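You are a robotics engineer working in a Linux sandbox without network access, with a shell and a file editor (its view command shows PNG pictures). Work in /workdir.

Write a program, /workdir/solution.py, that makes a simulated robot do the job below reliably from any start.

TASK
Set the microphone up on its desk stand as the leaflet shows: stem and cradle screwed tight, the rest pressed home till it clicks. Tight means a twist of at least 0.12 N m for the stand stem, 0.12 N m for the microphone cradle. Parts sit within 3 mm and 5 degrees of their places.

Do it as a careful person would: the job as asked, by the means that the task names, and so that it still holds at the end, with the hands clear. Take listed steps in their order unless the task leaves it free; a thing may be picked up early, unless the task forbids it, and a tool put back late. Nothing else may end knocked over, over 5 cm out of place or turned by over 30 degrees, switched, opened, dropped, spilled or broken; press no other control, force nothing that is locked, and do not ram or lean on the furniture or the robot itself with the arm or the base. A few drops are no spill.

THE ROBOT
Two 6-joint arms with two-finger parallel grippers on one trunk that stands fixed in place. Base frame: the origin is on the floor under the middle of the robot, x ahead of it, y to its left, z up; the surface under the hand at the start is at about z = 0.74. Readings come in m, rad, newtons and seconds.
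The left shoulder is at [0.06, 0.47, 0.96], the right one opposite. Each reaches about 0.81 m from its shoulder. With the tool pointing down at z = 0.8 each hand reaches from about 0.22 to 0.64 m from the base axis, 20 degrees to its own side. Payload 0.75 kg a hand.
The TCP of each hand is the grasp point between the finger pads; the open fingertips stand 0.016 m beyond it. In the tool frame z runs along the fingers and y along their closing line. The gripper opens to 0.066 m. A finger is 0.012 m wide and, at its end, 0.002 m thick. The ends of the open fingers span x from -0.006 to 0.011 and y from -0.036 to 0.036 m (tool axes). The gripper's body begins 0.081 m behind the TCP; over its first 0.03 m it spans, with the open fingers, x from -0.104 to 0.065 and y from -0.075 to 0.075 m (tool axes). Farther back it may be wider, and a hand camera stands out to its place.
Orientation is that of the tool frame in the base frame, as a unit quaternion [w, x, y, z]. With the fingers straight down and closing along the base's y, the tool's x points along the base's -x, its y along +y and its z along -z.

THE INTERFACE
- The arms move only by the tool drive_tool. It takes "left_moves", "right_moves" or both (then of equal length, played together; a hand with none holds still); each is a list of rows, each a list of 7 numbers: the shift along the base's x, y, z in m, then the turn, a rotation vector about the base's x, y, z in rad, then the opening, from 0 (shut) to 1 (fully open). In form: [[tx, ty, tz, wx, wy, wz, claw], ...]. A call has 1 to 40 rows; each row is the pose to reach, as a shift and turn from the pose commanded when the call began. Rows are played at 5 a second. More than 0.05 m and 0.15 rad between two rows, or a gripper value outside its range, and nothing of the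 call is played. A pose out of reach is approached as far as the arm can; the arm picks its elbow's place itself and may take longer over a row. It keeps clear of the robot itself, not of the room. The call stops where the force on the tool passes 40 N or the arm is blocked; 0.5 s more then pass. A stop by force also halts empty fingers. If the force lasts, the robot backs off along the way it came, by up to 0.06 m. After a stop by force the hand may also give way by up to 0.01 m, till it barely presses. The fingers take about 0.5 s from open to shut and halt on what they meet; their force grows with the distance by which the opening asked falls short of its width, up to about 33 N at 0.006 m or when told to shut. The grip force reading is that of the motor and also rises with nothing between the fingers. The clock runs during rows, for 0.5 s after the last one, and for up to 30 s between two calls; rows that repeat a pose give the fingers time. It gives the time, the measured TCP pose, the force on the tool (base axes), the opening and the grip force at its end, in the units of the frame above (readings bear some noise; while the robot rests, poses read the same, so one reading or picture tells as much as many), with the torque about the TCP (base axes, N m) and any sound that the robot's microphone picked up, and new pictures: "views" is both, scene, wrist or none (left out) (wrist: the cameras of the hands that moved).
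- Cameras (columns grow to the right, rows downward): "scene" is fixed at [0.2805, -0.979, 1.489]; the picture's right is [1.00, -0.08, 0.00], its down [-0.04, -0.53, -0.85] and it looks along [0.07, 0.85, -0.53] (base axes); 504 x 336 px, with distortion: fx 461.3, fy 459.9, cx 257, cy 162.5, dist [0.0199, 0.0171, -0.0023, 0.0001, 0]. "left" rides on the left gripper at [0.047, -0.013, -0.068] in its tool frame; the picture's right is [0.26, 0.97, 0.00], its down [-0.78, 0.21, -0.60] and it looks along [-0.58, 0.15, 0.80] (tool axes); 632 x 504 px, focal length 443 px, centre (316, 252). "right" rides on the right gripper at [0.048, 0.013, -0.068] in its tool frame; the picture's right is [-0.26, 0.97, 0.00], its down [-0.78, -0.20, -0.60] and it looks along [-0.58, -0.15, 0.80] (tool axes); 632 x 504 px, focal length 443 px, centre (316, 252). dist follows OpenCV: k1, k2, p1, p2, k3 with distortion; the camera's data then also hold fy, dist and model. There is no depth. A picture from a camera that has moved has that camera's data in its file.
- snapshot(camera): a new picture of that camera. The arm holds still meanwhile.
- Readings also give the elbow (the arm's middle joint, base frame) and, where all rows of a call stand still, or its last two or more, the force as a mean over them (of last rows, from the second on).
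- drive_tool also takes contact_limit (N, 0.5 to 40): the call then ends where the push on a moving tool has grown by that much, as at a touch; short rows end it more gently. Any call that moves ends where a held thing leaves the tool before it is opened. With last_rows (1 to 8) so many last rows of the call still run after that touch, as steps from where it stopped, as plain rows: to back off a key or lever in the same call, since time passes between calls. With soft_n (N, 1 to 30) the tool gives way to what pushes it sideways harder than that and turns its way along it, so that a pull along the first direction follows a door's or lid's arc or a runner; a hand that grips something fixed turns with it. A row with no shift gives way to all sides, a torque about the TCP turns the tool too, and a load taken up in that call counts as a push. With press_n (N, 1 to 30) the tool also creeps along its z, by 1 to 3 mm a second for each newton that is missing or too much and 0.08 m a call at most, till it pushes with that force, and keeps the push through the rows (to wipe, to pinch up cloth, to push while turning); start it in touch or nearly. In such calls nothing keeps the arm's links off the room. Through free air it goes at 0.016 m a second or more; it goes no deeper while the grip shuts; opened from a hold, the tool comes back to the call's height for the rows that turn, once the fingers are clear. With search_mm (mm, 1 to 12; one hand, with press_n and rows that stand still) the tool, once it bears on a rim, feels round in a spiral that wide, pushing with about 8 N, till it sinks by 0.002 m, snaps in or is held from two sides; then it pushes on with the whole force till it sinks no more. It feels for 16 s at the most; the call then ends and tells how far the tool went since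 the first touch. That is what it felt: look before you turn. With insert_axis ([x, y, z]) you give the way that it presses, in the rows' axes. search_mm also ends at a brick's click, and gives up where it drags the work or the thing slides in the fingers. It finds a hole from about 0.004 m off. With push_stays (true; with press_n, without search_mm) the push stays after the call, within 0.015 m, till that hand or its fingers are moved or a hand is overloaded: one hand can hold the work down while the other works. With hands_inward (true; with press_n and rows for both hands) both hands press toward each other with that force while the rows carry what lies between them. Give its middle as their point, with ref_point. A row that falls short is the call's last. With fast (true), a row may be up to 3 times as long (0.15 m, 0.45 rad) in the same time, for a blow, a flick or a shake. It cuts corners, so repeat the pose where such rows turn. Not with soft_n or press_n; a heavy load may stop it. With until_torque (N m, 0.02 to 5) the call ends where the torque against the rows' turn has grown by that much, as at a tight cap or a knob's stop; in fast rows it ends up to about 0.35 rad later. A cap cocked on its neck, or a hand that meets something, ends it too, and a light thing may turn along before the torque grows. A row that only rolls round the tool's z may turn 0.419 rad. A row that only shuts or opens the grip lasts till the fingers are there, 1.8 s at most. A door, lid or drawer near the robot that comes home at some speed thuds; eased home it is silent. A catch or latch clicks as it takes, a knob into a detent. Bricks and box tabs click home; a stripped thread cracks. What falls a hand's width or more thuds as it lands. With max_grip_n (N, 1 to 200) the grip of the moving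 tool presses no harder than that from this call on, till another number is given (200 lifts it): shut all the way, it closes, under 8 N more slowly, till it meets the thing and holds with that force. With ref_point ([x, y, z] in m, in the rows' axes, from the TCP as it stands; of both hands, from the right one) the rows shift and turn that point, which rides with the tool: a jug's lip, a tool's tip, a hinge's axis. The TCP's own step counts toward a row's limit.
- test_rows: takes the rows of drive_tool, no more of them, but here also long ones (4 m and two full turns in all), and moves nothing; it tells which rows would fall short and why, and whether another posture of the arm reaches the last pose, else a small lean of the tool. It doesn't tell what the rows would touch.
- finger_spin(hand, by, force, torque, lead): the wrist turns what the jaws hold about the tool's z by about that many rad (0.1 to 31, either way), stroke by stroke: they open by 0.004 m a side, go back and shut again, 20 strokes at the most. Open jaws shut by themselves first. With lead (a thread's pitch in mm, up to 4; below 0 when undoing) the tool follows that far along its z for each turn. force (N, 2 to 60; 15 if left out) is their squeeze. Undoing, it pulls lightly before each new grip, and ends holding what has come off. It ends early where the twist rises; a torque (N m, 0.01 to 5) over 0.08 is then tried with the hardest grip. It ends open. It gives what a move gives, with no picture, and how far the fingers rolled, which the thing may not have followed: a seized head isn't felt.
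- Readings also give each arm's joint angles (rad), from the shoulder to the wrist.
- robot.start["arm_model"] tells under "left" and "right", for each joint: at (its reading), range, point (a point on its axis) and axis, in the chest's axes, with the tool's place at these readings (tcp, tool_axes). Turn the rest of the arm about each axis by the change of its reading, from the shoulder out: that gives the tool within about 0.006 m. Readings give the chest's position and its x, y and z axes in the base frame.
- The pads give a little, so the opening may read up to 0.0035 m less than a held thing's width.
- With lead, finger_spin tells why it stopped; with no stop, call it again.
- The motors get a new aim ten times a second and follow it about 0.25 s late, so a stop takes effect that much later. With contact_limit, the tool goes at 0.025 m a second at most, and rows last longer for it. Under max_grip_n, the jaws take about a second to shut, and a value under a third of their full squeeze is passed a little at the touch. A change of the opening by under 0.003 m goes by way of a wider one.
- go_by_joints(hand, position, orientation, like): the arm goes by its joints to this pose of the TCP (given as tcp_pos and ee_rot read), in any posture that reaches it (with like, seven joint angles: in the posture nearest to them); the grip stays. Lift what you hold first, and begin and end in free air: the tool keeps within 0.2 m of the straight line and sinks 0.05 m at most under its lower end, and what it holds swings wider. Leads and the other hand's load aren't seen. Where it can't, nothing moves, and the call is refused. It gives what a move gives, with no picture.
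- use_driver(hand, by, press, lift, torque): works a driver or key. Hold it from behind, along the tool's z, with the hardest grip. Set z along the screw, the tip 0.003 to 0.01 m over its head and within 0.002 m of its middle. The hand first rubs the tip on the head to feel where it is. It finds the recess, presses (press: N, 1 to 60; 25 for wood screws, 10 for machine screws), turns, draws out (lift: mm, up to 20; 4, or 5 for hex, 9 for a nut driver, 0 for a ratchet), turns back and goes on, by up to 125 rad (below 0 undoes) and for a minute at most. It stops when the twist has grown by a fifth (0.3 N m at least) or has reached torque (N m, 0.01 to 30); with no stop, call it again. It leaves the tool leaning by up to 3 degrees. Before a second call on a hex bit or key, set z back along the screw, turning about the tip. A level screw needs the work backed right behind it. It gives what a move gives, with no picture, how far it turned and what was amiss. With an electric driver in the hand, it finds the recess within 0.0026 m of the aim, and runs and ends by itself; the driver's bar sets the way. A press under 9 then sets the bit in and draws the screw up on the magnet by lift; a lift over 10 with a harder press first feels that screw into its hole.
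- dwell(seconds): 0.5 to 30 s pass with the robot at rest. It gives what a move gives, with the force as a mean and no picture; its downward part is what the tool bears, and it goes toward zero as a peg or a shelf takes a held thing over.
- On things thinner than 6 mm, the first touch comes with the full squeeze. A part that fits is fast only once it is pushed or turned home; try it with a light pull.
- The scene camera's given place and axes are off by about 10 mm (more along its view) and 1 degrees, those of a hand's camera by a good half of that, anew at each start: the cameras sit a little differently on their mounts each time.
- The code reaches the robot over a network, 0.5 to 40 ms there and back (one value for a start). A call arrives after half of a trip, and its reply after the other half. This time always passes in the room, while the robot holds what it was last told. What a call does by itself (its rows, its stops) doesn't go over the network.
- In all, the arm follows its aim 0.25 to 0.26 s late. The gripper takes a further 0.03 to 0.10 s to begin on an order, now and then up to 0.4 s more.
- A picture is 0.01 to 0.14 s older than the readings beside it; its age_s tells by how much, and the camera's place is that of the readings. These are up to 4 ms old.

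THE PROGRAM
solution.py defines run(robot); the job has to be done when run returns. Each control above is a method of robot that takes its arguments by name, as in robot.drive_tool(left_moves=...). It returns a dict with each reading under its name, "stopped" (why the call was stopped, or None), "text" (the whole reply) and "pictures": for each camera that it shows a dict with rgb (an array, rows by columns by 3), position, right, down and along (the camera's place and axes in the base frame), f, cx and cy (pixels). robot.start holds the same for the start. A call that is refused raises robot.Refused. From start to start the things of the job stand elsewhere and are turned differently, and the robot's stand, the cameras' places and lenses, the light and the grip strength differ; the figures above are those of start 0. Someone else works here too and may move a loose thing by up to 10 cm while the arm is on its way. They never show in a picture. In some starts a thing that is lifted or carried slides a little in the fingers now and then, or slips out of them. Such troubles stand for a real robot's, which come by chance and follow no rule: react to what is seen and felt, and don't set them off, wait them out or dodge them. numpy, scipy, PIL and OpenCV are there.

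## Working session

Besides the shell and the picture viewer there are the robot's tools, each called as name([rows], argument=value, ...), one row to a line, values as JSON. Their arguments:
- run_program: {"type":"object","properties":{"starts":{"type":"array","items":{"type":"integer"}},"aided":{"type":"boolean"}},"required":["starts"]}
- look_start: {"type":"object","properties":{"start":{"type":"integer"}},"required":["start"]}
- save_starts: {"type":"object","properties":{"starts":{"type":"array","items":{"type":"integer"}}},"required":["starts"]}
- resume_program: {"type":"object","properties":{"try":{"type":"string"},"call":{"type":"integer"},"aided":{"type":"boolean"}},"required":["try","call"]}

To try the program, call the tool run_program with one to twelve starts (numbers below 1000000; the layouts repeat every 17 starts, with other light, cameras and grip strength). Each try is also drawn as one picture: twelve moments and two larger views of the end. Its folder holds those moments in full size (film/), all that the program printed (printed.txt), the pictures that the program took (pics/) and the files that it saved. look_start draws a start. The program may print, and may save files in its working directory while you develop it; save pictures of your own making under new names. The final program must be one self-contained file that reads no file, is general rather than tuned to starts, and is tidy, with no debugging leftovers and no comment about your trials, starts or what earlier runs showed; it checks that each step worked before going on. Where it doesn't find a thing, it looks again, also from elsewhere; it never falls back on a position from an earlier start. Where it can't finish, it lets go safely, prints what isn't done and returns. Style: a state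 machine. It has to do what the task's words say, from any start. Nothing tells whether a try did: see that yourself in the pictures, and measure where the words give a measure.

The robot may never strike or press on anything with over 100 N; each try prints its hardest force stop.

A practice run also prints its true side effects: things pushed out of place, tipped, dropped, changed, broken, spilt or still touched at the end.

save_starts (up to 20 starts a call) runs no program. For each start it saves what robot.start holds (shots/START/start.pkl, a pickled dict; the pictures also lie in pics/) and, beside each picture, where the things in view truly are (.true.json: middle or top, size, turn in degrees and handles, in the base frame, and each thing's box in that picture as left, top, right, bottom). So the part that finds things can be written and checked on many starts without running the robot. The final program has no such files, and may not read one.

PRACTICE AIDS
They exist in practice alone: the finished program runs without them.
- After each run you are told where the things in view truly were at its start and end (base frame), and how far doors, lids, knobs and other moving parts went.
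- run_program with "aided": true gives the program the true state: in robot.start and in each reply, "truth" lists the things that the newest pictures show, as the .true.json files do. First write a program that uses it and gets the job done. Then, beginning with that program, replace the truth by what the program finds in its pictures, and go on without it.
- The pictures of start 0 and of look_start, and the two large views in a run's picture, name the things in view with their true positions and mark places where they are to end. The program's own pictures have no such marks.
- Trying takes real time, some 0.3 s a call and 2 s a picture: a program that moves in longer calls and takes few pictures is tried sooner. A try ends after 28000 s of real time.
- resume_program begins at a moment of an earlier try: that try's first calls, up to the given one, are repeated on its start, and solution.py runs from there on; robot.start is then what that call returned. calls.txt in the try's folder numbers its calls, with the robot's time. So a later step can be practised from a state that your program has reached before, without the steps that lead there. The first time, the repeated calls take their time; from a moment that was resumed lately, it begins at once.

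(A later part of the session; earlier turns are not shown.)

run_program(starts=[50,51,52,53,54,55,56,57])

```text
start 50: the program ran to its end; ended at 904 s after 507 calls; force stops 0; side effects: valve new tipped; valve new was pushed out of place; picture: runs/046_start50/film.png
truly, at the start (base frame, m): stand stem middle [0.376, 0.161, 0.78], turned -131.0 degrees; microphone cradle middle [0.429, -0.163, 0.763], turned -44.0 degrees; microphone body middle [0.593, -0.066, 0.799], turned -178.0 degrees; mesh grille middle [0.501, 0.185, 0.766], turned 65.0 degrees; pop shield middle [0.484, 0.084, 0.869], turned -76.0 degrees; thumb nut middle [0.456, 0.377, 0.892], turned -90.0 degrees; new valve middle [0.45, 0.27, 0.791], turned -90.0 degrees; valve guard middle [0.456, 0.445, 0.859], turned -90.0 degrees; milky valve middle [0.456, 0.419, 0.828], turned -90.0 degrees; stand base middle [0.44, -0.028, 0.758], turned -90.0 degrees; valve holder middle [0.45, 0.27, 0.751], turned -90.0 degrees; preamp gain knob middle [0.413, 0.381, 0.764], turned to -140.0 degrees (shut -140.0, open 140.0); shield holder middle [0.484, 0.084, 0.752], turned -76.0 degrees; thumb nut middle [0.456, 0.513, 0.892], turned -90.0 degrees; cassette album middle [0.435, -0.385, 0.774], turned -22.0 degrees
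truly, at the end (base frame, m): stand stem middle [0.433, -0.033, 0.801], turned 49.0 degrees; microphone cradle middle [0.433, -0.033, 0.854], turned -22.0 degrees; microphone body middle [0.433, -0.033, 0.91], turned -157.0 degrees; mesh grille middle [0.433, -0.033, 0.962], turned 96.0 degrees; pop shield middle [0.434, -0.093, 0.882], turned -87.0 degrees; thumb nut middle [0.456, 0.513, 0.892], turned -90.0 degrees; valve guard middle [0.456, 0.445, 0.859], turned -90.0 degrees; thumb nut middle [0.456, 0.377, 0.892], turned -90.0 degrees; valve middle [0.456, 0.471, 0.828], turned -90.0 degrees; milky valve middle [0.456, 0.419, 0.828], turned -90.0 degrees; brown mailer left inner wall middle [0.265, -0.423, 0.741], turned to 0.0 degrees (shut 90.0, open 0.0); brown mailer left back ear middle [0.358, -0.52, 0.741], turned to 0.0 degrees (shut 90.0, open 0.0); cassette album middle [0.435, -0.385, 0.774], turned -22.0 degrees; preamp gain knob middle [0.413, 0.381, 0.764], turned to -140.0 degrees (shut -140.0, open 140.0); valve preamp middle [0.48, 0.445, 0.817], turned -90.0 degrees; brown mailer left lid wing middle [0.451, -0.525, 0.741], turned to 0.0 degrees (shut 90.0, open 0.0)
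truly, parts that move: preamp gain knob turns from -140 (shut) to 140 (open) degrees: -140 at the start, -140 to -140 on the way, -140 at the end; brown mailer left lid wing turns from 90 (shut) to 0 (open) degrees: 0 at the start, 0 to 0 on the way, 0 at the end; brown mailer left back ear turns from 90 (shut) to 0 (open) degrees: 0 at the start, 0 to 0 on the way, 0 at the end; brown mailer lid turns from 90 (shut) to 0 (open) degrees: -0 at the start, -0 to -0 on the way, -0 at the end; brown mailer tuck flap turns from 90 (shut) to 0 (open) degrees: -0 at the start, -0 to -0 on the way, -0 at the end; brown mailer left wall top turns from 90 (shut) to 0 (open) degrees: 0 at the start, 0 to 0 on the way, 0 at the end; brown mailer left inner wall turns from 90 (shut) to 0 (open) degrees: 0 at the start, 0 to 0 on the way, 0 at the end; brown mailer left outer wall turns from 90 (shut) to 0 (open) degrees: -0 at the start, -0 to -0 on the way, -0 at the end
Trouble: the left hand was stopped: stopped in row 11 (left hand): the held thing left the tool; the commanded pose is now the measured one
The microphone is set up.
507 calls, cpu 113, 582 MB ['done', 'done', 'done', 'done', 'done']

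start 51: the program ran to its end; ended at 751 s after 414 calls; force stops 0; side effects: none; picture: runs/046_start51/film.png
truly, at the start (base frame, m): stand stem middle [0.481, 0.239, 0.78], turned -10.0 degrees; microphone cradle middle [0.312, -0.148, 0.763], turned 145.0 degrees; microphone body middle [0.344, -0.064, 0.799], turned 163.0 degrees; mesh grille middle [0.54, 0.062, 0.766], turned -33.0 degrees; pop shield middle [0.413, 0.164, 0.869], turned -58.0 degrees; new valve middle [0.45, 0.32, 0.791], turned -90.0 degrees; shield holder middle [0.413, 0.164, 0.752], turned -58.0 degrees; valve holder middle [0.45, 0.32, 0.751], turned -90.0 degrees; valve guard middle [0.456, 0.495, 0.859], turned -90.0 degrees; milky valve middle [0.456, 0.469, 0.828], turned -90.0 degrees; preamp gain knob middle [0.413, 0.431, 0.764], turned to -140.0 degrees (shut -140.0, open 140.0); stand base middle [0.44, 0.022, 0.758], turned -90.0 degrees; valve preamp middle [0.48, 0.495, 0.817], turned -90.0 degrees; cassette album middle [0.435, -0.335, 0.774], turned -22.0 degrees; brown mailer left inner wall middle [0.265, -0.373, 0.741], turned to 0.0 degrees (shut 90.0, open 0.0)
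truly, at the end (base frame, m): stand stem middle [0.437, 0.033, 0.801], turned 120.0 degrees; microphone cradle middle [0.437, 0.033, 0.854], turned -176.0 degrees; microphone body middle [0.437, 0.033, 0.91], turned 157.0 degrees; mesh grille middle [0.437, 0.033, 0.962], turned 21.0 degrees; pop shield middle [0.437, -0.027, 0.882], turned -90.0 degrees; valve guard middle [0.456, 0.495, 0.859], turned -90.0 degrees; milky valve middle [0.456, 0.469, 0.828], turned -90.0 degrees; brown mailer left outer wall middle [0.265, -0.454, 0.741], turned to -0.0 degrees (shut 90.0, open 0.0); brown mailer left wall top middle [0.265, -0.413, 0.741], turned to 0.0 degrees (shut 90.0, open 0.0); brown mailer left front ear middle [0.172, -0.47, 0.741], turned to -0.0 degrees (shut 90.0, open 0.0); brown mailer left back ear middle [0.358, -0.47, 0.741], turned to 0.0 degrees (shut 90.0, open 0.0); brown mailer middle [0.265, -0.58, 0.741], turned -90.0 degrees; brown mailer left inner wall middle [0.265, -0.373, 0.741], turned to 0.0 degrees (shut 90.0, open 0.0); brown mailer front wall middle [0.171, -0.58, 0.741], turned to -0.0 degrees (shut 90.0, open 0.0); brown mailer back wall middle [0.359, -0.58, 0.741], turned to -0.0 degrees (shut 90.0, open 0.0); new valve middle [0.45, 0.32, 0.791], turned -90.0 degrees
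truly, parts that move: preamp gain knob turns from -140 (shut) to 140 (open) degrees: -140 at the start, -140 to -140 on the way, -140 at the end; brown mailer left inner wall turns from 90 (shut) to 0 (open) degrees: 0 at the start, 0 to 0 on the way, 0 at the end; brown mailer left lid wing turns from 90 (shut) to 0 (open) degrees: 0 at the start, 0 to 0 on the way, 0 at the end; brown mailer left back ear turns from 90 (shut) to 0 (open) degrees: 0 at the start, 0 to 0 on the way, 0 at the end; brown mailer lid turns from 90 (shut) to 0 (open) degrees: -0 at the start, -0 to -0 on the way, -0 at the end; brown mailer tuck flap turns from 90 (shut) to 0 (open) degrees: -0 at the start, -0 to -0 on the way, -0 at the end; brown mailer back wall turns from 90 (shut) to 0 (open) degrees: -0 at the start, -0 to -0 on the way, -0 at the end; brown mailer left outer wall turns from 90 (shut) to 0 (open) degrees: -0 at the start, -0 to -0 on the way, -0 at the end
The microphone is set up.
414 calls, cpu 91, 505 MB ['done', 'done', 'done', 'done', 'done']

start 52: the program ran to its end; ended at 754 s after 435 calls; force stops 0; side effects: none; picture: runs/046_start52/film.png
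truly, at the start (base frame, m): stand stem middle [0.409, 0.164, 0.78], turned 84.0 degrees; microphone cradle middle [0.286, 0.028, 0.763], turned 50.0 degrees; microphone body middle [0.293, -0.108, 0.799], turned 72.0 degrees; mesh grille middle [0.527, 0.168, 0.766], turned 5.0 degrees; pop shield middle [0.578, 0.093, 0.869], turned -68.0 degrees; thumb nut middle [0.456, 0.427, 0.892], turned -90.0 degrees; new valve middle [0.45, 0.32, 0.791], turned -90.0 degrees; stand base middle [0.44, 0.022, 0.758], turned -90.0 degrees; valve holder middle [0.45, 0.32, 0.751], turned -90.0 degrees; valve guard middle [0.456, 0.495, 0.859], turned -90.0 degrees; milky valve middle [0.456, 0.469, 0.828], turned -90.0 degrees; preamp gain knob middle [0.413, 0.431, 0.764], turned to -140.0 degrees (shut -140.0, open 140.0); shield holder middle [0.578, 0.093, 0.752], turned -68.0 degrees; cassette album middle [0.435, -0.335, 0.774], turned -22.0 degrees; valve preamp middle [0.48, 0.495, 0.817], turned -90.0 degrees
truly, at the end (base frame, m): stand stem middle [0.438, 0.035, 0.801], turned 90.0 degrees; microphone cradle middle [0.438, 0.035, 0.854], turned 66.0 degrees; microphone body middle [0.438, 0.035, 0.91], turned 108.0 degrees; mesh grille middle [0.438, 0.035, 0.962], turned 19.0 degrees; pop shield middle [0.438, -0.025, 0.882], turned -87.0 degrees; thumb nut middle [0.456, 0.427, 0.892], turned -90.0 degrees; thumb nut middle [0.456, 0.563, 0.892], turned -90.0 degrees; valve guard middle [0.456, 0.495, 0.859], turned -90.0 degrees; milky valve middle [0.456, 0.469, 0.828], turned -90.0 degrees; brown mailer left outer wall middle [0.265, -0.454, 0.741], turned to -0.0 degrees (shut 90.0, open 0.0); brown mailer left wall top middle [0.265, -0.413, 0.741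], turned to 0.0 degrees (shut 90.0, open 0.0); preamp gain knob middle [0.413, 0.431, 0.764], turned to -140.0 degrees (shut -140.0, open 140.0); brown mailer left back ear middle [0.358, -0.47, 0.741], turned to 0.0 degrees (shut 90.0, open 0.0); brown mailer left inner wall middle [0.265, -0.373, 0.741], turned to 0.0 degrees (shut 90.0, open 0.0); brown mailer back wall middle [0.359, -0.58, 0.741], turned to -0.0 degrees (shut 90.0, open 0.0); new valve middle [0.45, 0.32, 0.791], turned -90.0 degrees
truly, parts that move: preamp gain knob turns from -140 (shut) to 140 (open) degrees: -140 at the start, -140 to -140 on the way, -140 at the end; brown mailer left inner wall turns from 90 (shut) to 0 (open) degrees: 0 at the start, 0 to 0 on the way, 0 at the end; brown mailer left back ear turns from 90 (shut) to 0 (open) degrees: 0 at the start, 0 to 0 on the way, 0 at the end; brown mailer back wall turns from 90 (shut) to 0 (open) degrees: -0 at the start, -0 to -0 on the way, -0 at the end; brown mailer left outer wall turns from 90 (shut) to 0 (open) degrees: -0 at the start, -0 to -0 on the way, -0 at the end; brown mailer left wall top turns from 90 (shut) to 0 (open) degrees: 0 at the start, 0 to 0 on the way, 0 at the end; brown mailer left front ear turns from 90 (shut) to 0 (open) degrees: -0 at the start, -0 to -0 on the way, -0 at the end; brown mailer front wall turns from 90 (shut) to 0 (open) degrees: -0 at the start, -0 to -0 on the way, -0 at the end
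The microphone is set up.
435 calls, cpu 92, 499 MB ['done', 'done', 'done', 'done', 'done']

start 53: the program ran to its end; ended at 763 s after 414 calls; force stops 0; side effects: none; picture: runs/046_start53/film.png
truly, at the start (base frame, m): stand stem middle [0.596, 0.161, 0.78], turned 35.0 degrees; microphone cradle middle [0.308, 0.058, 0.763], turned 142.0 degrees; microphone body middle [0.382, 0.07, 0.799], turned 178.0 degrees; mesh grille middle [0.361, -0.081, 0.766], turned -131.0 degrees; pop shield middle [0.44, 0.202, 0.869], turned -48.0 degrees; stand base middle [0.49, 0.072, 0.758], turned -90.0 degrees; cassette album middle [0.485, -0.285, 0.774], turned -22.0 degrees; shield holder middle [0.44, 0.202, 0.752], turned -48.0 degrees; brown mailer left inner wall middle [0.315, -0.323, 0.741], turned to 0.0 degrees (shut 90.0, open 0.0); thumb nut middle [0.506, 0.477, 0.892], turned -90.0 degrees; new valve middle [0.5, 0.37, 0.791], turned -90.0 degrees; brown mailer left wall top middle [0.315, -0.363, 0.741], turned to 0.0 degrees (shut 90.0, open 0.0)
truly, at the end (base frame, m): stand stem middle [0.483, 0.087, 0.801], turned 67.0 degrees; microphone cradle middle [0.483, 0.087, 0.854], turned 146.0 degrees; microphone body middle [0.483, 0.087, 0.91], turned -161.0 degrees; mesh grille middle [0.483, 0.087, 0.962], turned -129.0 degrees; pop shield middle [0.483, 0.027, 0.882], turned -90.0 degrees; thumb nut middle [0.506, 0.477, 0.892], turned -90.0 degrees; valve guard middle [0.506, 0.545, 0.859], turned -90.0 degrees; brown mailer middle [0.315, -0.53, 0.741], turned -90.0 degrees; brown mailer left outer wall middle [0.315, -0.404, 0.741], turned to -0.0 degrees (shut 90.0, open 0.0); brown mailer left wall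 top middle [0.315, -0.363, 0.741], turned to 0.0 degrees (shut 90.0, open 0.0); brown mailer back wall middle [0.409, -0.53, 0.741], turned to -0.0 degrees (shut 90.0, open 0.0); brown mailer left back ear middle [0.408, -0.42, 0.741], turned to 0.0 degrees (shut 90.0, open 0.0); brown mailer left inner wall middle [0.315, -0.323, 0.741], turned to 0.0 degrees (shut 90.0, open 0.0); new valve middle [0.5, 0.37, 0.791], turned -90.0 degrees; brown mailer right outer wall middle [0.315, -0.656, 0.741], turned to -0.0 degrees (shut 90.0, open 0.0); brown mailer right back ear middle [0.408, -0.64, 0.741], turned to 0.0 degrees (shut 90.0, open 0.0)
truly, parts that move: brown mailer left inner wall turns from 90 (shut) to 0 (open) degrees: 0 at the start, 0 to 0 on the way, 0 at the end; brown mailer left wall top turns from 90 (shut) to 0 (open) degrees: 0 at the start, 0 to 0 on the way, 0 at the end; brown mailer left lid wing turns from 90 (shut) to 0 (open) degrees: 0 at the start, 0 to 0 on the way, 0 at the end; brown mailer left back ear turns from 90 (shut) to 0 (open) degrees: 0 at the start, 0 to 0 on the way, 0 at the end; brown mailer lid turns from 90 (shut) to 0 (open) degrees: -0 at the start, -0 to -0 on the way, -0 at the end; brown mailer back wall turns from 90 (shut) to 0 (open) degrees: -0 at the start, -0 to -0 on the way, -0 at the end; brown mailer tuck flap turns from 90 (shut) to 0 (open) degrees: -0 at the start, -0 to -0 on the way, -0 at the end; brown mailer left outer wall turns from 90 (shut) to 0 (open) degrees: -0 at the start, -0 to -0 on the way, -0 at the end
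The microphone is set up.
414 calls, cpu 93, 500 MB ['done', 'done', 'done', 'done', 'done']

start 54: the program ran to its end; ended at 747 s after 409 calls; force stops 0; side effects: none; picture: runs/046_start54/film.png
truly, at the start (base frame, m): stand stem middle [0.464, -0.267, 0.78], turned -80.0 degrees; microphone cradle middle [0.386, -0.007, 0.763], turned 41.0 degrees; microphone body middle [0.394, -0.177, 0.799], turned 175.0 degrees; mesh grille middle [0.548, 0.103, 0.766], turned -54.0 degrees; pop shield middle [0.598, 0.024, 0.869], turned -68.0 degrees; new valve middle [0.5, 0.22, 0.791], turned -90.0 degrees; valve holder middle [0.5, 0.22, 0.751], turned -90.0 degrees; stand base middle [0.49, -0.078, 0.758], turned -90.0 degrees; cassette album middle [0.485, -0.435, 0.774], turned -22.0 degrees; valve guard middle [0.506, 0.395, 0.859], turned -90.0 degrees; milky valve middle [0.506, 0.369, 0.828], turned -90.0 degrees; brown mailer left inner wall middle [0.315, -0.473, 0.741], turned to 0.0 degrees (shut 90.0, open 0.0); shield holder middle [0.598, 0.024, 0.752], turned -68.0 degrees; valve preamp middle [0.53, 0.395, 0.817], turned -90.0 degrees
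truly, at the end (base frame, m): stand stem middle [0.462, -0.089, 0.801], turned -22.0 degrees; microphone cradle middle [0.462, -0.089, 0.854], turned 34.0 degrees; microphone body middle [0.462, -0.089, 0.91], turned 137.0 degrees; mesh grille middle [0.462, -0.089, 0.962], turned -106.0 degrees; pop shield middle [0.471, -0.149, 0.882], turned -82.0 degrees; valve guard middle [0.506, 0.395, 0.859], turned -90.0 degrees; brown mailer left inner wall middle [0.315, -0.473, 0.741], turned to 0.0 degrees (shut 90.0, open 0.0); cassette album middle [0.485, -0.435, 0.774], turned -22.0 degrees; brown mailer left back ear middle [0.408, -0.57, 0.741], turned to 0.0 degrees (shut 90.0, open 0.0); brown mailer left lid wing middle [0.501, -0.575, 0.741], turned to 0.0 degrees (shut 90.0, open 0.0); valve preamp middle [0.53, 0.395, 0.817], turned -90.0 degrees
truly, parts that move: brown mailer left inner wall turns from 90 (shut) to 0 (open) degrees: 0 at the start, 0 to 0 on the way, 0 at the end; brown mailer left lid wing turns from 90 (shut) to 0 (open) degrees: 0 at the start, 0 to 0 on the way, 0 at the end; brown mailer tuck flap turns from 90 (shut) to 0 (open) degrees: -0 at the start, -0 to -0 on the way, -0 at the end; preamp gain knob turns from -140 (shut) to 140 (open) degrees: -140 at the start, -140 to -140 on the way, -140 at the end; brown mailer left wall top turns from 90 (shut) to 0 (open) degrees: 0 at the start, 0 to 0 on the way, 0 at the end; brown mailer left outer wall turns from 90 (shut) to 0 (open) degrees: -0 at the start, -0 to -0 on the way, -0 at the end; brown mailer left front ear turns from 90 (shut) to 0 (open) degrees: -0 at the start, -0 to -0 on the way, -0 at the end; brown mailer left back ear turns from 90 (shut) to 0 (open)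 degrees: 0 at the start, 0 to 0 on the way, 0 at the end
The microphone is set up.
409 calls, cpu 91, 497 MB ['done', 'done', 'done', 'done', 'done']

start 55: the program ran to its end; ended at 731 s after 414 calls; force stops 0; side effects: none; picture: runs/046_start55/film.png
truly, at the start (base frame, m): stand stem middle [0.406, -0.258, 0.78], turned -138.0 degrees; microphone cradle middle [0.308, -0.127, 0.763], turned 148.0 degrees; microphone body middle [0.538, -0.263, 0.799], turned -134.0 degrees; mesh grille middle [0.396, -0.02, 0.766], turned 164.0 degrees; pop shield middle [0.504, 0.045, 0.869], turned -33.0 degrees; new valve middle [0.45, 0.17, 0.791], turned -90.0 degrees; cassette album middle [0.435, -0.485, 0.774], turned -22.0 degrees; valve holder middle [0.45, 0.17, 0.751], turned -90.0 degrees; valve guard middle [0.456, 0.345, 0.859], turned -90.0 degrees; shield holder middle [0.504, 0.045, 0.752], turned -33.0 degrees; stand base middle [0.44, -0.128, 0.758], turned -90.0 degrees; preamp gain knob middle [0.413, 0.281, 0.764], turned to -140.0 degrees (shut -140.0, open 140.0); brown mailer left inner wall middle [0.265, -0.523, 0.741], turned to 0.0 degrees (shut 90.0, open 0.0); brown mailer left wall top middle [0.265, -0.563, 0.741], turned to 0.0 degrees (shut 90.0, open 0.0)
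truly, at the end (base frame, m): stand stem middle [0.442, -0.118, 0.801], turned -122.0 degrees; microphone cradle middle [0.442, -0.118, 0.854], turned 138.0 degrees; microphone body middle [0.442, -0.118, 0.91], turned -89.0 degrees; mesh grille middle [0.442, -0.118, 0.962], turned -161.0 degrees; pop shield middle [0.441, -0.178, 0.882], turned -90.0 degrees; brown mailer left inner wall middle [0.265, -0.523, 0.741], turned to 0.0 degrees (shut 90.0, open 0.0); brown mailer left wall top middle [0.265, -0.563, 0.741], turned to 0.0 degrees (shut 90.0, open 0.0); cassette album middle [0.435, -0.485, 0.774], turned -22.0 degrees; brown mailer left outer wall middle [0.265, -0.604, 0.741], turned to -0.0 degrees (shut 90.0, open 0.0); brown mailer left front ear middle [0.172, -0.62, 0.741], turned to -0.0 degrees (shut 90.0, open 0.0); brown mailer left back ear middle [0.358, -0.62, 0.741], turned to 0.0 degrees (shut 90.0, open 0.0); valve preamp middle [0.48, 0.345, 0.817], turned -90.0 degrees; brown mailer left lid wing middle [0.451, -0.625, 0.741], turned to 0.0 degrees (shut 90.0, open 0.0); brown mailer middle [0.265, -0.73, 0.741], turned -90.0 degrees
truly, parts that move: preamp gain knob turns from -140 (shut) to 140 (open) degrees: -140 at the start, -140 to -140 on the way, -140 at the end; brown mailer left inner wall turns from 90 (shut) to 0 (open) degrees: 0 at the start, 0 to 0 on the way, 0 at the end; brown mailer left wall top turns from 90 (shut) to 0 (open) degrees: 0 at the start, 0 to 0 on the way, 0 at the end; brown mailer left lid wing turns from 90 (shut) to 0 (open) degrees: 0 at the start, 0 to 0 on the way, 0 at the end; brown mailer left back ear turns from 90 (shut) to 0 (open) degrees: 0 at the start, 0 to 0 on the way, 0 at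 the end; brown mailer left outer wall turns from 90 (shut) to 0 (open) degrees: -0 at the start, -0 to -0 on the way, -0 at the end; brown mailer lid turns from 90 (shut) to 0 (open) degrees: -0 at the start, -0 to -0 on the way, -0 at the end; brown mailer tuck flap turns from 90 (shut) to 0 (open) degrees: -0 at the start, -0 to -0 on the way, -0 at the end
The microphone is set up.
414 calls, cpu 92, 500 MB ['done', 'done', 'done', 'done', 'done']

start 56: the program ran to its end; ended at 767 s after 393 calls; force stops 0; side effects: none; picture: runs/046_start56/film.png
truly, at the start (base frame, m): stand stem middle [0.496, -0.011, 0.78], turned -37.0 degrees; microphone cradle middle [0.575, -0.226, 0.763], turned 5.0 degrees; microphone body middle [0.328, -0.008, 0.799], turned -114.0 degrees; mesh grille middle [0.3, -0.227, 0.766], turned 59.0 degrees; pop shield middle [0.579, -0.045, 0.869], turned -56.0 degrees; new valve middle [0.45, 0.17, 0.791], turned -90.0 degrees; valve holder middle [0.45, 0.17, 0.751], turned -90.0 degrees; stand base middle [0.44, -0.128, 0.758], turned -90.0 degrees; cassette album middle [0.435, -0.485, 0.774], turned -22.0 degrees; preamp gain knob middle [0.413, 0.281, 0.764], turned to -140.0 degrees (shut -140.0, open 140.0); valve guard middle [0.456, 0.345, 0.859], turned -90.0 degrees; shield holder middle [0.579, -0.045, 0.752], turned -56.0 degrees
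truly, at the end (base frame, m): stand stem middle [0.438, -0.127, 0.801], turned -1.0 degrees; microphone cradle middle [0.438, -0.127, 0.854], turned 16.0 degrees; microphone body middle [0.438, -0.127, 0.91], turned -170.0 degrees; mesh grille middle [0.438, -0.127, 0.962], turned -23.0 degrees; pop shield middle [0.433, -0.187, 0.882], turned -94.0 degrees; thumb nut middle [0.456, 0.413, 0.892], turned -90.0 degrees; valve guard middle [0.456, 0.345, 0.859], turned -90.0 degrees; thumb nut middle [0.456, 0.277, 0.892], turned -90.0 degrees; milky valve middle [0.456, 0.319, 0.828], turned -90.0 degrees; cassette album middle [0.435, -0.485, 0.774], turned -22.0 degrees; scrap tray middle [0.47, 0.525, 0.754], turned -88.0 degrees; preamp gain knob middle [0.413, 0.281, 0.764], turned to -140.0 degrees (shut -140.0, open 140.0); valve preamp middle [0.48, 0.345, 0.817], turned -90.0 degrees; brown mailer left lid wing middle [0.451, -0.625, 0.741], turned to 0.0 degrees (shut 90.0, open 0.0)
truly, parts that move: preamp gain knob turns from -140 (shut) to 140 (open) degrees: -140 at the start, -140 to -140 on the way, -140 at the end; brown mailer left lid wing turns from 90 (shut) to 0 (open) degrees: 0 at the start, 0 to 0 on the way, 0 at the end; brown mailer lid turns from 90 (shut) to 0 (open) degrees: -0 at the start, -0 to -0 on the way, -0 at the end; brown mailer tuck flap turns from 90 (shut) to 0 (open) degrees: -0 at the start, -0 to -0 on the way, -0 at the end; brown mailer left inner wall turns from 90 (shut) to 0 (open) degrees: 0 at the start, 0 to 0 on the way, 0 at the end; brown mailer left wall top turns from 90 (shut) to 0 (open) degrees: 0 at the start, 0 to 0 on the way, 0 at the end; brown mailer left outer wall turns from 90 (shut) to 0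 (open) degrees: -0 at the start, -0 to -0 on the way, -0 at the end; brown mailer left back ear turns from 90 (shut) to 0 (open) degrees: 0 at the start, 0 to 0 on the way, 0 at the end
The microphone is set up.
393 calls, cpu 85, 495 MB ['done', 'done', 'done', 'done', 'done']

start 57: the program ran to its end; ended at 773 s after 422 calls; force stops 0; side effects: none; picture: runs/046_start57/film.png
truly, at the start (base frame, m): stand stem middle [0.535, 0.212, 0.78], turned -17.0 degrees; microphone cradle middle [0.588, -0.049, 0.763], turned 168.0 degrees; microphone body middle [0.625, -0.136, 0.799], turned 174.0 degrees; mesh grille middle [0.328, -0.178, 0.766], turned -19.0 degrees; pop shield middle [0.468, 0.143, 0.869], turned -70.0 degrees; new valve middle [0.45, 0.27, 0.791], turned -90.0 degrees; thumb nut middle [0.456, 0.377, 0.892], turned -90.0 degrees; shield holder middle [0.468, 0.143, 0.752], turned -70.0 degrees; stand base middle [0.44, -0.028, 0.758], turned -90.0 degrees; valve holder middle [0.45, 0.27, 0.751], turned -90.0 degrees; milky valve middle [0.456, 0.419, 0.828], turned -90.0 degrees; valve guard middle [0.456, 0.445, 0.859], turned -90.0 degrees; preamp gain knob middle [0.413, 0.381, 0.764], turned to -140.0 degrees (shut -140.0, open 140.0); cassette album middle [0.435, -0.385, 0.774], turned -22.0 degrees; valve middle [0.456, 0.471, 0.828], turned -90.0 degrees; brown mailer left inner wall middle [0.265, -0.423, 0.741], turned to 0.0 degrees (shut 90.0, open 0.0)
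truly, at the end (base frame, m): stand stem middle [0.433, -0.048, 0.801], turned -34.0 degrees; microphone cradle middle [0.433, -0.049, 0.854], turned 142.0 degrees; microphone body middle [0.433, -0.049, 0.91], turned -157.0 degrees; mesh grille middle [0.433, -0.049, 0.962], turned -95.0 degrees; pop shield middle [0.411, -0.104, 0.882], turned -111.0 degrees; valve guard middle [0.456, 0.445, 0.859], turned -90.0 degrees; thumb nut middle [0.456, 0.377, 0.892], turned -90.0 degrees; brown mailer left wall top middle [0.265, -0.463, 0.741], turned to 0.0 degrees (shut 90.0, open 0.0); brown mailer left outer wall middle [0.265, -0.504, 0.741], turned to -0.0 degrees (shut 90.0, open 0.0); brown mailer left inner wall middle [0.265, -0.423, 0.741], turned to 0.0 degrees (shut 90.0, open 0.0); brown mailer left front ear middle [0.172, -0.52, 0.741], turned to -0.0 degrees (shut 90.0, open 0.0); brown mailer left back ear middle [0.358, -0.52, 0.741], turned to 0.0 degrees (shut 90.0, open 0.0); cassette album middle [0.435, -0.385, 0.774], turned -22.0 degrees; brown mailer middle [0.265, -0.63, 0.741], turned -90.0 degrees; valve preamp middle [0.48, 0.445, 0.817], turned -90.0 degrees; brown mailer front wall middle [0.171, -0.63, 0.741], turned to -0.0 degrees (shut 90.0, open 0.0)
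truly, parts that move: preamp gain knob turns from -140 (shut) to 140 (open) degrees: -140 at the start, -140 to -140 on the way, -140 at the end; brown mailer left inner wall turns from 90 (shut) to 0 (open) degrees: 0 at the start, 0 to 0 on the way, 0 at the end; brown mailer left wall top turns from 90 (shut) to 0 (open) degrees: 0 at the start, 0 to 0 on the way, 0 at the end; brown mailer left lid wing turns from 90 (shut) to 0 (open) degrees: 0 at the start, 0 to 0 on the way, 0 at the end; brown mailer left back ear turns from 90 (shut) to 0 (open) degrees: 0 at the start, 0 to 0 on the way, 0 at the end; brown mailer lid turns from 90 (shut) to 0 (open) degrees: -0 at the start, -0 to -0 on the way, -0 at the end; brown mailer tuck flap turns from 90 (shut) to 0 (open) degrees: -0 at the start, -0 to -0 on the way, -0 at the end; brown mailer left outer wall turns from 90 (shut) to 0 (open) degrees: -0 at the start, -0 to -0 on the way, -0 at the end
The microphone is set up.
422 calls, cpu 87, 493 MB ['done', 'done', 'done', 'done', 'done']
```

```bash
cd /workdir; cp -r src bak/src_l; ls runs | tail -12; wc -l src/*; cat runs/046_start50/log.txt | head -150
```

```text
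045_start46
045_start47
045_start48
045_start49
046_start50
046_start51
046_start52
046_start53
046_start54
046_start55
046_start56
046_start57
    17 src/00_head.py
   133 src/10_geom.py
    78 src/20_arm.py
   142 src/30_shapes.py
   191 src/40_picture.py
   392 src/50_world.py
   187 src/60_room.py
   251 src/70_hand.py
   213 src/72_scout.py
   292 src/74_plan.py
   380 src/80_job.py
  2276 total
== 0 t0 survey None None
  shows shield 14 0.67 [0.481 0.083 0.74 ] 0.0
  shows cradle 14 0.47 [ 0.427 -0.164  0.74 ] 0.0
  shows grille 14 0.53 [0.498 0.185 0.74 ] 0.0
  shows body 14 0.5 [ 0.591 -0.067  0.74 ] 0.0
  shows stem 14 0.55 [0.373 0.16  0.74 ] 0.0
== 31 t60 draw_base_near stem None
  v18 c35 r base q0.63/165 d[-0.  -0.1  0. ][0. 0. 0.]
  v19 c38 r base q0.45/137 d[ 0.2 -0.1  0.5][-0.1  0.3  0. ]
     grip w0.0218
  v20 c47 r base q0.61/166 d[0.1 0.  0.2][ 0.   0.  -0.5]
== 47 t108 pick stem None
  v21 c51 l stem q0.40/186 d[-0.1 -0.6 -0.1][0. 0. 0.]
  v22 c54 l stem q0.41/172 d[0.2 0.  0.5][0. 0. 0.]
     grip w0.0169
  v23 c58 l stem q0.43/163 d[ 0.4 -0.4 -0. ][ 0.1 -0.2  0. ]
== 58 t127 carry stem left
  ! 59 stopped in row 11 (left hand): the held thing left the tool; the commanded pose is now the measured one None
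  TROUBLE the left hand was stopped: stopped in row 11 (left hand): the held thing left the tool; the commanded pose is now the measured one
== 59 t131 recover stem left
     grip w0.0000
== 64 t138 find stem left
  shows stem 3 0.22 [0.45  0.267 0.74 ] 0.0
  shows stem 3 0.48 [0.355 0.162 0.755] 96.0
  shows stem 3 0.32 [0.496 0.075 0.756] 96.0
  shows stem 3 0.22 [0.315 0.228 0.752] 95.0
  shows stem 3 0.22 [0.483 0.195 0.754] 96.0
  shows stem 3 0.39 [0.355 0.162 0.756] 95.0
  shows stem 3 0.39 [0.355 0.162 0.756] 95.0
  shows stem 3 0.38 [0.355 0.162 0.756] 95.0
== 78 t168 pick stem left
  v30 c82 l stem q0.39/147 d[ 0.1 -0.  -0.3][0.2 0.  0. ]
  v31 c85 l stem q0.43/91 d[-0.5 -0.6 -0.3][-0.4 -0.1  0. ]
     grip w0.0169
  v32 c93 l stem q0.49/75 d[-0.3  0.6 -1.4][0.9 0.4 0. ]
== 93 t195 carry stem left
  v33 c96 l base q0.56/58 d[ 0.3 -0.9 -0.1][0.3 0.  0. ] stem q0.43/67 d[ 1.1 -0.3 -2. ][-0.6 -0.7  0. ] off[  25.9 -102.3   29.1] l12.8
  v34 c98 l stem q0.54/68 d[-0.3 -0.  -0. ][0.1 0.1 0. ] base None off[ 0.2 -0.4 25.2] l0.6
== 98 t206 enter stem left
  v35 c102 l stem q0.51/68 d[-0. -0.  0.][0. 0. 0.] base None off[-0.4 -0.8 12.8] l0.2
     follow F0.2 Fz 4.5 off[1.  0.  9.9]
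     follow F0.2 Fz 5.2 off[1.3 1.1 9.6]
     follow F2.2 Fz 5.9 off[-0.5 -0.1  6.1]
     follow F0.2 Fz 10.1 off[-0.2  0.3  5.8]
     follow F2.2 Fz 11.7 off[0.  0.5 5.8]
     follow F4.2 Fz 13.8 off[-0.1  0.   5.8]
  v36 c109 l stem q0.53/68 d[-0.4 -0.   0. ][0.  0.3 0. ] base None off[-0.4 -0.3  5.8] l0.5
== 109 t217 start_thread stem left
     follow F4 Fz 7.6 off[-1.5  0.3  5.5]
== 113 t224 screw stem left
  v37 c118 r stem q0.47/183 d[ 0.1  0.3 -0.4][0.  0.1 0. ]
  v38 c122 r stem q0.49/158 d[ 0.8 -1.  -1.1][-0.2 -0.2  0. ] base q0.55/71 d[ 1.4 -0.8 -1.4][-0.5 -0.1  1. ] off[-0.3  0.3  5.5] l0.1
     grip w0.0263
     roll 2.70 q6 2.69 tw 0.067 Fz 13.2
  v39 c129 r stem q0.46/145 d[-0.5  1.   0.9][0.2 0.2 0. ] base q0.54/71 d[-1.   1.   1.5][ 0.2  0.2 -0.4] off[-0.2  0.2  5. ] l0.1
     grip w0.0270
     roll 2.70 q6 2.70 tw -0.010 Fz 7.4
  v40 c138 r stem q0.44/129 d[ 0.1  0.1 -0.6][0.1 0.  0. ] base q0.55/70 d[ 0.   0.1 -0. ][ 0.   0.  -0.2] off[-0.1  0.2  4.3] l0.1
     grip w0.0273
     roll 2.70 q6 2.69 tw 0.088 Fz 10.7
  v41 c146 r stem q0.43/133 d[ 0.   0.3 -0.6][0. 0. 0.] base q0.55/75 d[-0.1  0.3  0. ][0.  0.  0.4] off[-0.2  0.1  3.7] l0.1
     grip w0.0276
     roll 2.70 q6 2.69 tw 0.094 Fz 11.9
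  v42 c154 r stem q0.46/148 d[-0.1  0.   0.2][-0.1  0.   0. ] base q0.56/76 d[-0.1  0.   0.7][0.  0.  0.5] off[-0.1  0.1  3.2] l0.0
     grip w0.0270
     roll 2.70 q6 2.69 tw 0.087 Fz 10.4
  v43 c162 r stem q0.38/150 d[ 0.5 -0.8 -0.5][-0.1 -0.1  0. ] base q0.57/72 d[ 0.5 -0.2 -0.8][ 0.   0.  -0.2] off[ 0.1 -0.3  3.5] l0.2
     grip w0.0270
     roll 2.70 q6 2.70 tw 0.059 Fz 10.1
  v44 c170 r stem q0.44/141 d[-0.1  0.5 -1.6][0.2 0.1 0. ] base q0.56/75 d[-0.  0.  0.][0.  0.  0.2] off[-0.1  0.1  1.9] l0.1
     grip w0.0273
     roll 2.70 q6 2.70 tw -0.011 Fz 5.4
  v45 c178 r stem q0.44/131 d[-0.1  0.3 -0.6][0. 0. 0.] base q0.58/75 d[-0.2  0.3  0.1][ 0.   0.  -0.9] off[-0.1  0.1  1.2] l0.1
     grip w0.0273
     roll 2.70 q6 2.69 tw 0.035 Fz 7.6
  v46 c189 r stem q0.45/141 d[ 0.3 -0.7 -0.7][-0.1  0.   0. ] base q0.56/75 d[ 0.5 -0.5 -0.1][-0.1 -0.1  0.8] off[-0.2  0.1  0.6] l0.1
     grip w0.0273
     roll 2.70 q6 2.69 tw 0.057 Fz 9.7
  v47 c198 r stem q0.47/142 d[-0.1  0.5 -0.5][0.1 0.  0. ] base q0.55/70 d[-0.3  0.4  0.1][ 0.1  0.1 -0.5] off[-0.2  0.1  0. ] l0.1
     grip w0.0273
  ! 202 stopped in row 11 (right hand): the torque grew by the amount asked; the commanded pose is now the measured one None
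     roll 2.70 q6 1.00 tw -0.171 Fz 2.6
     roll 0.05 q6 1.01 tw 0.165 Fz 5.2
     roll 0.05 q6 1.06 tw 0.221 Fz 8.7
     roll 0.03 q6 1.08 tw 0.191 Fz 6.4
     roll 0.03 q6 1.11 tw 0.235 Fz 4.4
     roll 0.03 q6 1.14 tw 0.186 Fz 6.5
     roll 0.05 q6 1.18 tw 0.264 Fz 7.7
     roll 0.03 q6 1.21 tw 0.222 Fz 8.9
     roll 0.03 q6 1.24 tw 0.233 Fz 4.0
     roll 0.03 q6 1.26 tw 0.293 Fz 8.8
     roll 0.03 q6 1.28 tw 0.285 Fz 8.5
     roll 0.03 q6 1.30 tw 0.376 Fz 8.4
== 218 t423 check stem left
  v48 c223 r base q0.65/194 d[ 0.2 -0.3 -0. ][ 0.  -0.1 -0.3]
  v48 c223 r stem q0.55/188 d[-0.1 -0.2 -0.7][-0.1  0.   0. ]
  shows stem 2 0.49 [ 0.432 -0.031  0.76 ] 0.0
  shows grille 2 0.5 [0.498 0.185 0.74 ] 0.0
  shows shield 2 0.62 [0.481 0.083 0.74 ] 0.0
  shows body 2 0.52 [ 0.591 -0.066  0.74 ] 0.0
== 223 t432 find cradle left
  shows cradle 3 0.54 [ 0.52 -0.16  0.74] 0.0
  shows cradle 3 0.25 [ 0.509 -0.177  0.753] 65.0
  shows cradle 3 0.2 [ 0.54  -0.128  0.754] 61.0
  shows cradle 3 0.26 [ 0.519 -0.163  0.79 ] 165.0
  shows cradle 3 0.25 [ 0.519 -0.164  0.79 ] 167.0
  shows cradle 3 0.25 [ 0.519 -0.164  0.79 ] 167.0
  shows cradle 3 0.23 [ 0.52  -0.163  0.79 ] 168.0
== 229 t446 pick cradle left
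  v53 c232 r cradle q0.54/213 d[ 0.3  0.2 -0.2][0.  0.1 0. ]
  v54 c235 r cradle q0.48/206 d[-0.6 -0.6  0.2][0. 0. 0.]
     grip w0.0429
  v55 c238 r cradle q0.47/199 d[-0.2 -0.6 -1.6][-0.3  1.1  0. ]
== 238 t468 carry cradle right
  v56 c240 r base q0.53/210 d[ 0.4 -0.8 -0.1][ 0.1 -0.1  0.1] cradle q0.45/199 d[ 0.  0. -0.][0. 0. 0.] off[-25.7 -30.2  32.1] l8.7
  v57 c242 r cradle q0.48/198 d[-0. -0. -0.][0. 0. 0.] base q0.56/83 d[-0.   0.3  0.2][-0.1  0.1  0. ] off[-0.   0.9 25.7] l0.2
== 242 t475 enter cradle right
  v58 c244 r cradle q0.48/198 d[-0. -0.  0.][0. 0. 0.] base q0.56/84 d[ 0.1 -0.   0. ][ 0.  -0.1  0. ] off[-0.3 -0.2 16.3] l0.3
     follow F0.2 Fz -0.6 off[ 0.5  0.1 11.6]
     follow F0.2 Fz 2.8 off[-0.1 -0.5  7.9]
     follow F0.2 Fz 8.2 off[-0.6 -0.   5.7]
     follow F0.2 Fz 11.3 off[-0.7  0.1  5.7]
     follow F2.2 Fz 9.3 off[-0.7  0.1  5.7]
     follow F4.2 Fz 11.6 off[-0.5  0.2  5.6]
  v59 c251 r cradle q0.45/197 d[-0.2 -0.1 -0.1][-0.3  0.4  0. ] base q0.54/78 d[-0.2 -0.  -0.2][0. 0. 0.] off[-0.2  0.1  5.7] l0.2
== 251 t485 start_thread cradle right
     follow F4 Fz 5.2 off[ 0.1 -0.7  5.8]
== 255 t492 screw cradle right
  v60 c258 r cradle q0.40/193 d[-0.3 -0.6 -0.1][0. 0. 0.]
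  v61 c262 r cradle q0.45/187 d[-0.   0.4  0. ][-0.1  0.   0. ] base q0.53/167 d[ 0.3 -0.5  0. ][0.1 0.  0.2] off[-0.1  0.2  5.7] l0.1
     grip w0.0429
     roll 2.70 q6 2.69 tw 0.062 Fz 12.8
  v62 c270 r cradle q0.46/188 d[ 0.  -0.1 -0.5][0. 0. 0.] base q0.56/171 d[ 0.1 -0.   0.1][0. 0. 0.] off[-0.1  0.2  5.1] l0.1
     grip w0.0429
     roll 2.70 q6 2.69 tw 0.050 Fz 8.6
  v63 c278 r cradle q0.45/188 d[-0.   0.  -0.2][0. 0. 0.] base q0.57/173 d[-0.1 -0.   0.3][-0.1  0.   0.6] off[-0.1  0.1  4.6] l0.1
     grip w0.0429
     roll 2.70 q6 2.70 tw -0.001 Fz 9.0
  v64 c286 r cradle q0.46/188 d[-0.2 -0.4 -1.1][-0.1  0.1  0. ] base q0.56/175 d[ 0.6 -0.6 -0.3][ 0.  -0.1  0.8] off[-0.3  0.3  3.8] l0.1
     grip w0.0426
     roll 2.70 q6 2.69 tw 0.028 Fz 9.5
  v65 c294 r cradle q0.48/188 d[ 0.7  1.  -0.7][ 0.1 -0.1  0. ] base q0.58/171 d[-1.2  1.2 -0. ][ 0.1  0.  -0.5] off[0.1 0.1 3.1] l0.1
     grip w0.0424
     roll 2.70 q6 2.69 tw 0.022 Fz 12.7
  v66 c304 r cradle q0.44/190 d[-0.6 -0.6 -0.6][0.  0.1 0. ] base q0.58/179 d[ 0.8 -0.9  0. ][ 0.   0.  -0.8] off[-0.2  0.3  2.5] l0.1
     grip w0.0419
     roll 2.70 q6 2.69 tw 0.031 Fz 14.1
  v67 c312 r cradle q0.45/190 d[-1.  -1.5 -0.8][ 0.  -0.1  0. ] base q0.58/165 d[ 1.2 -1.3 -0. ][0.  0.  0.9] off[-0.1  0.3  1.8] l0.0
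     grip w0.0426
     roll 2.70 q6 2.69 tw 0.049 Fz 15.7
```

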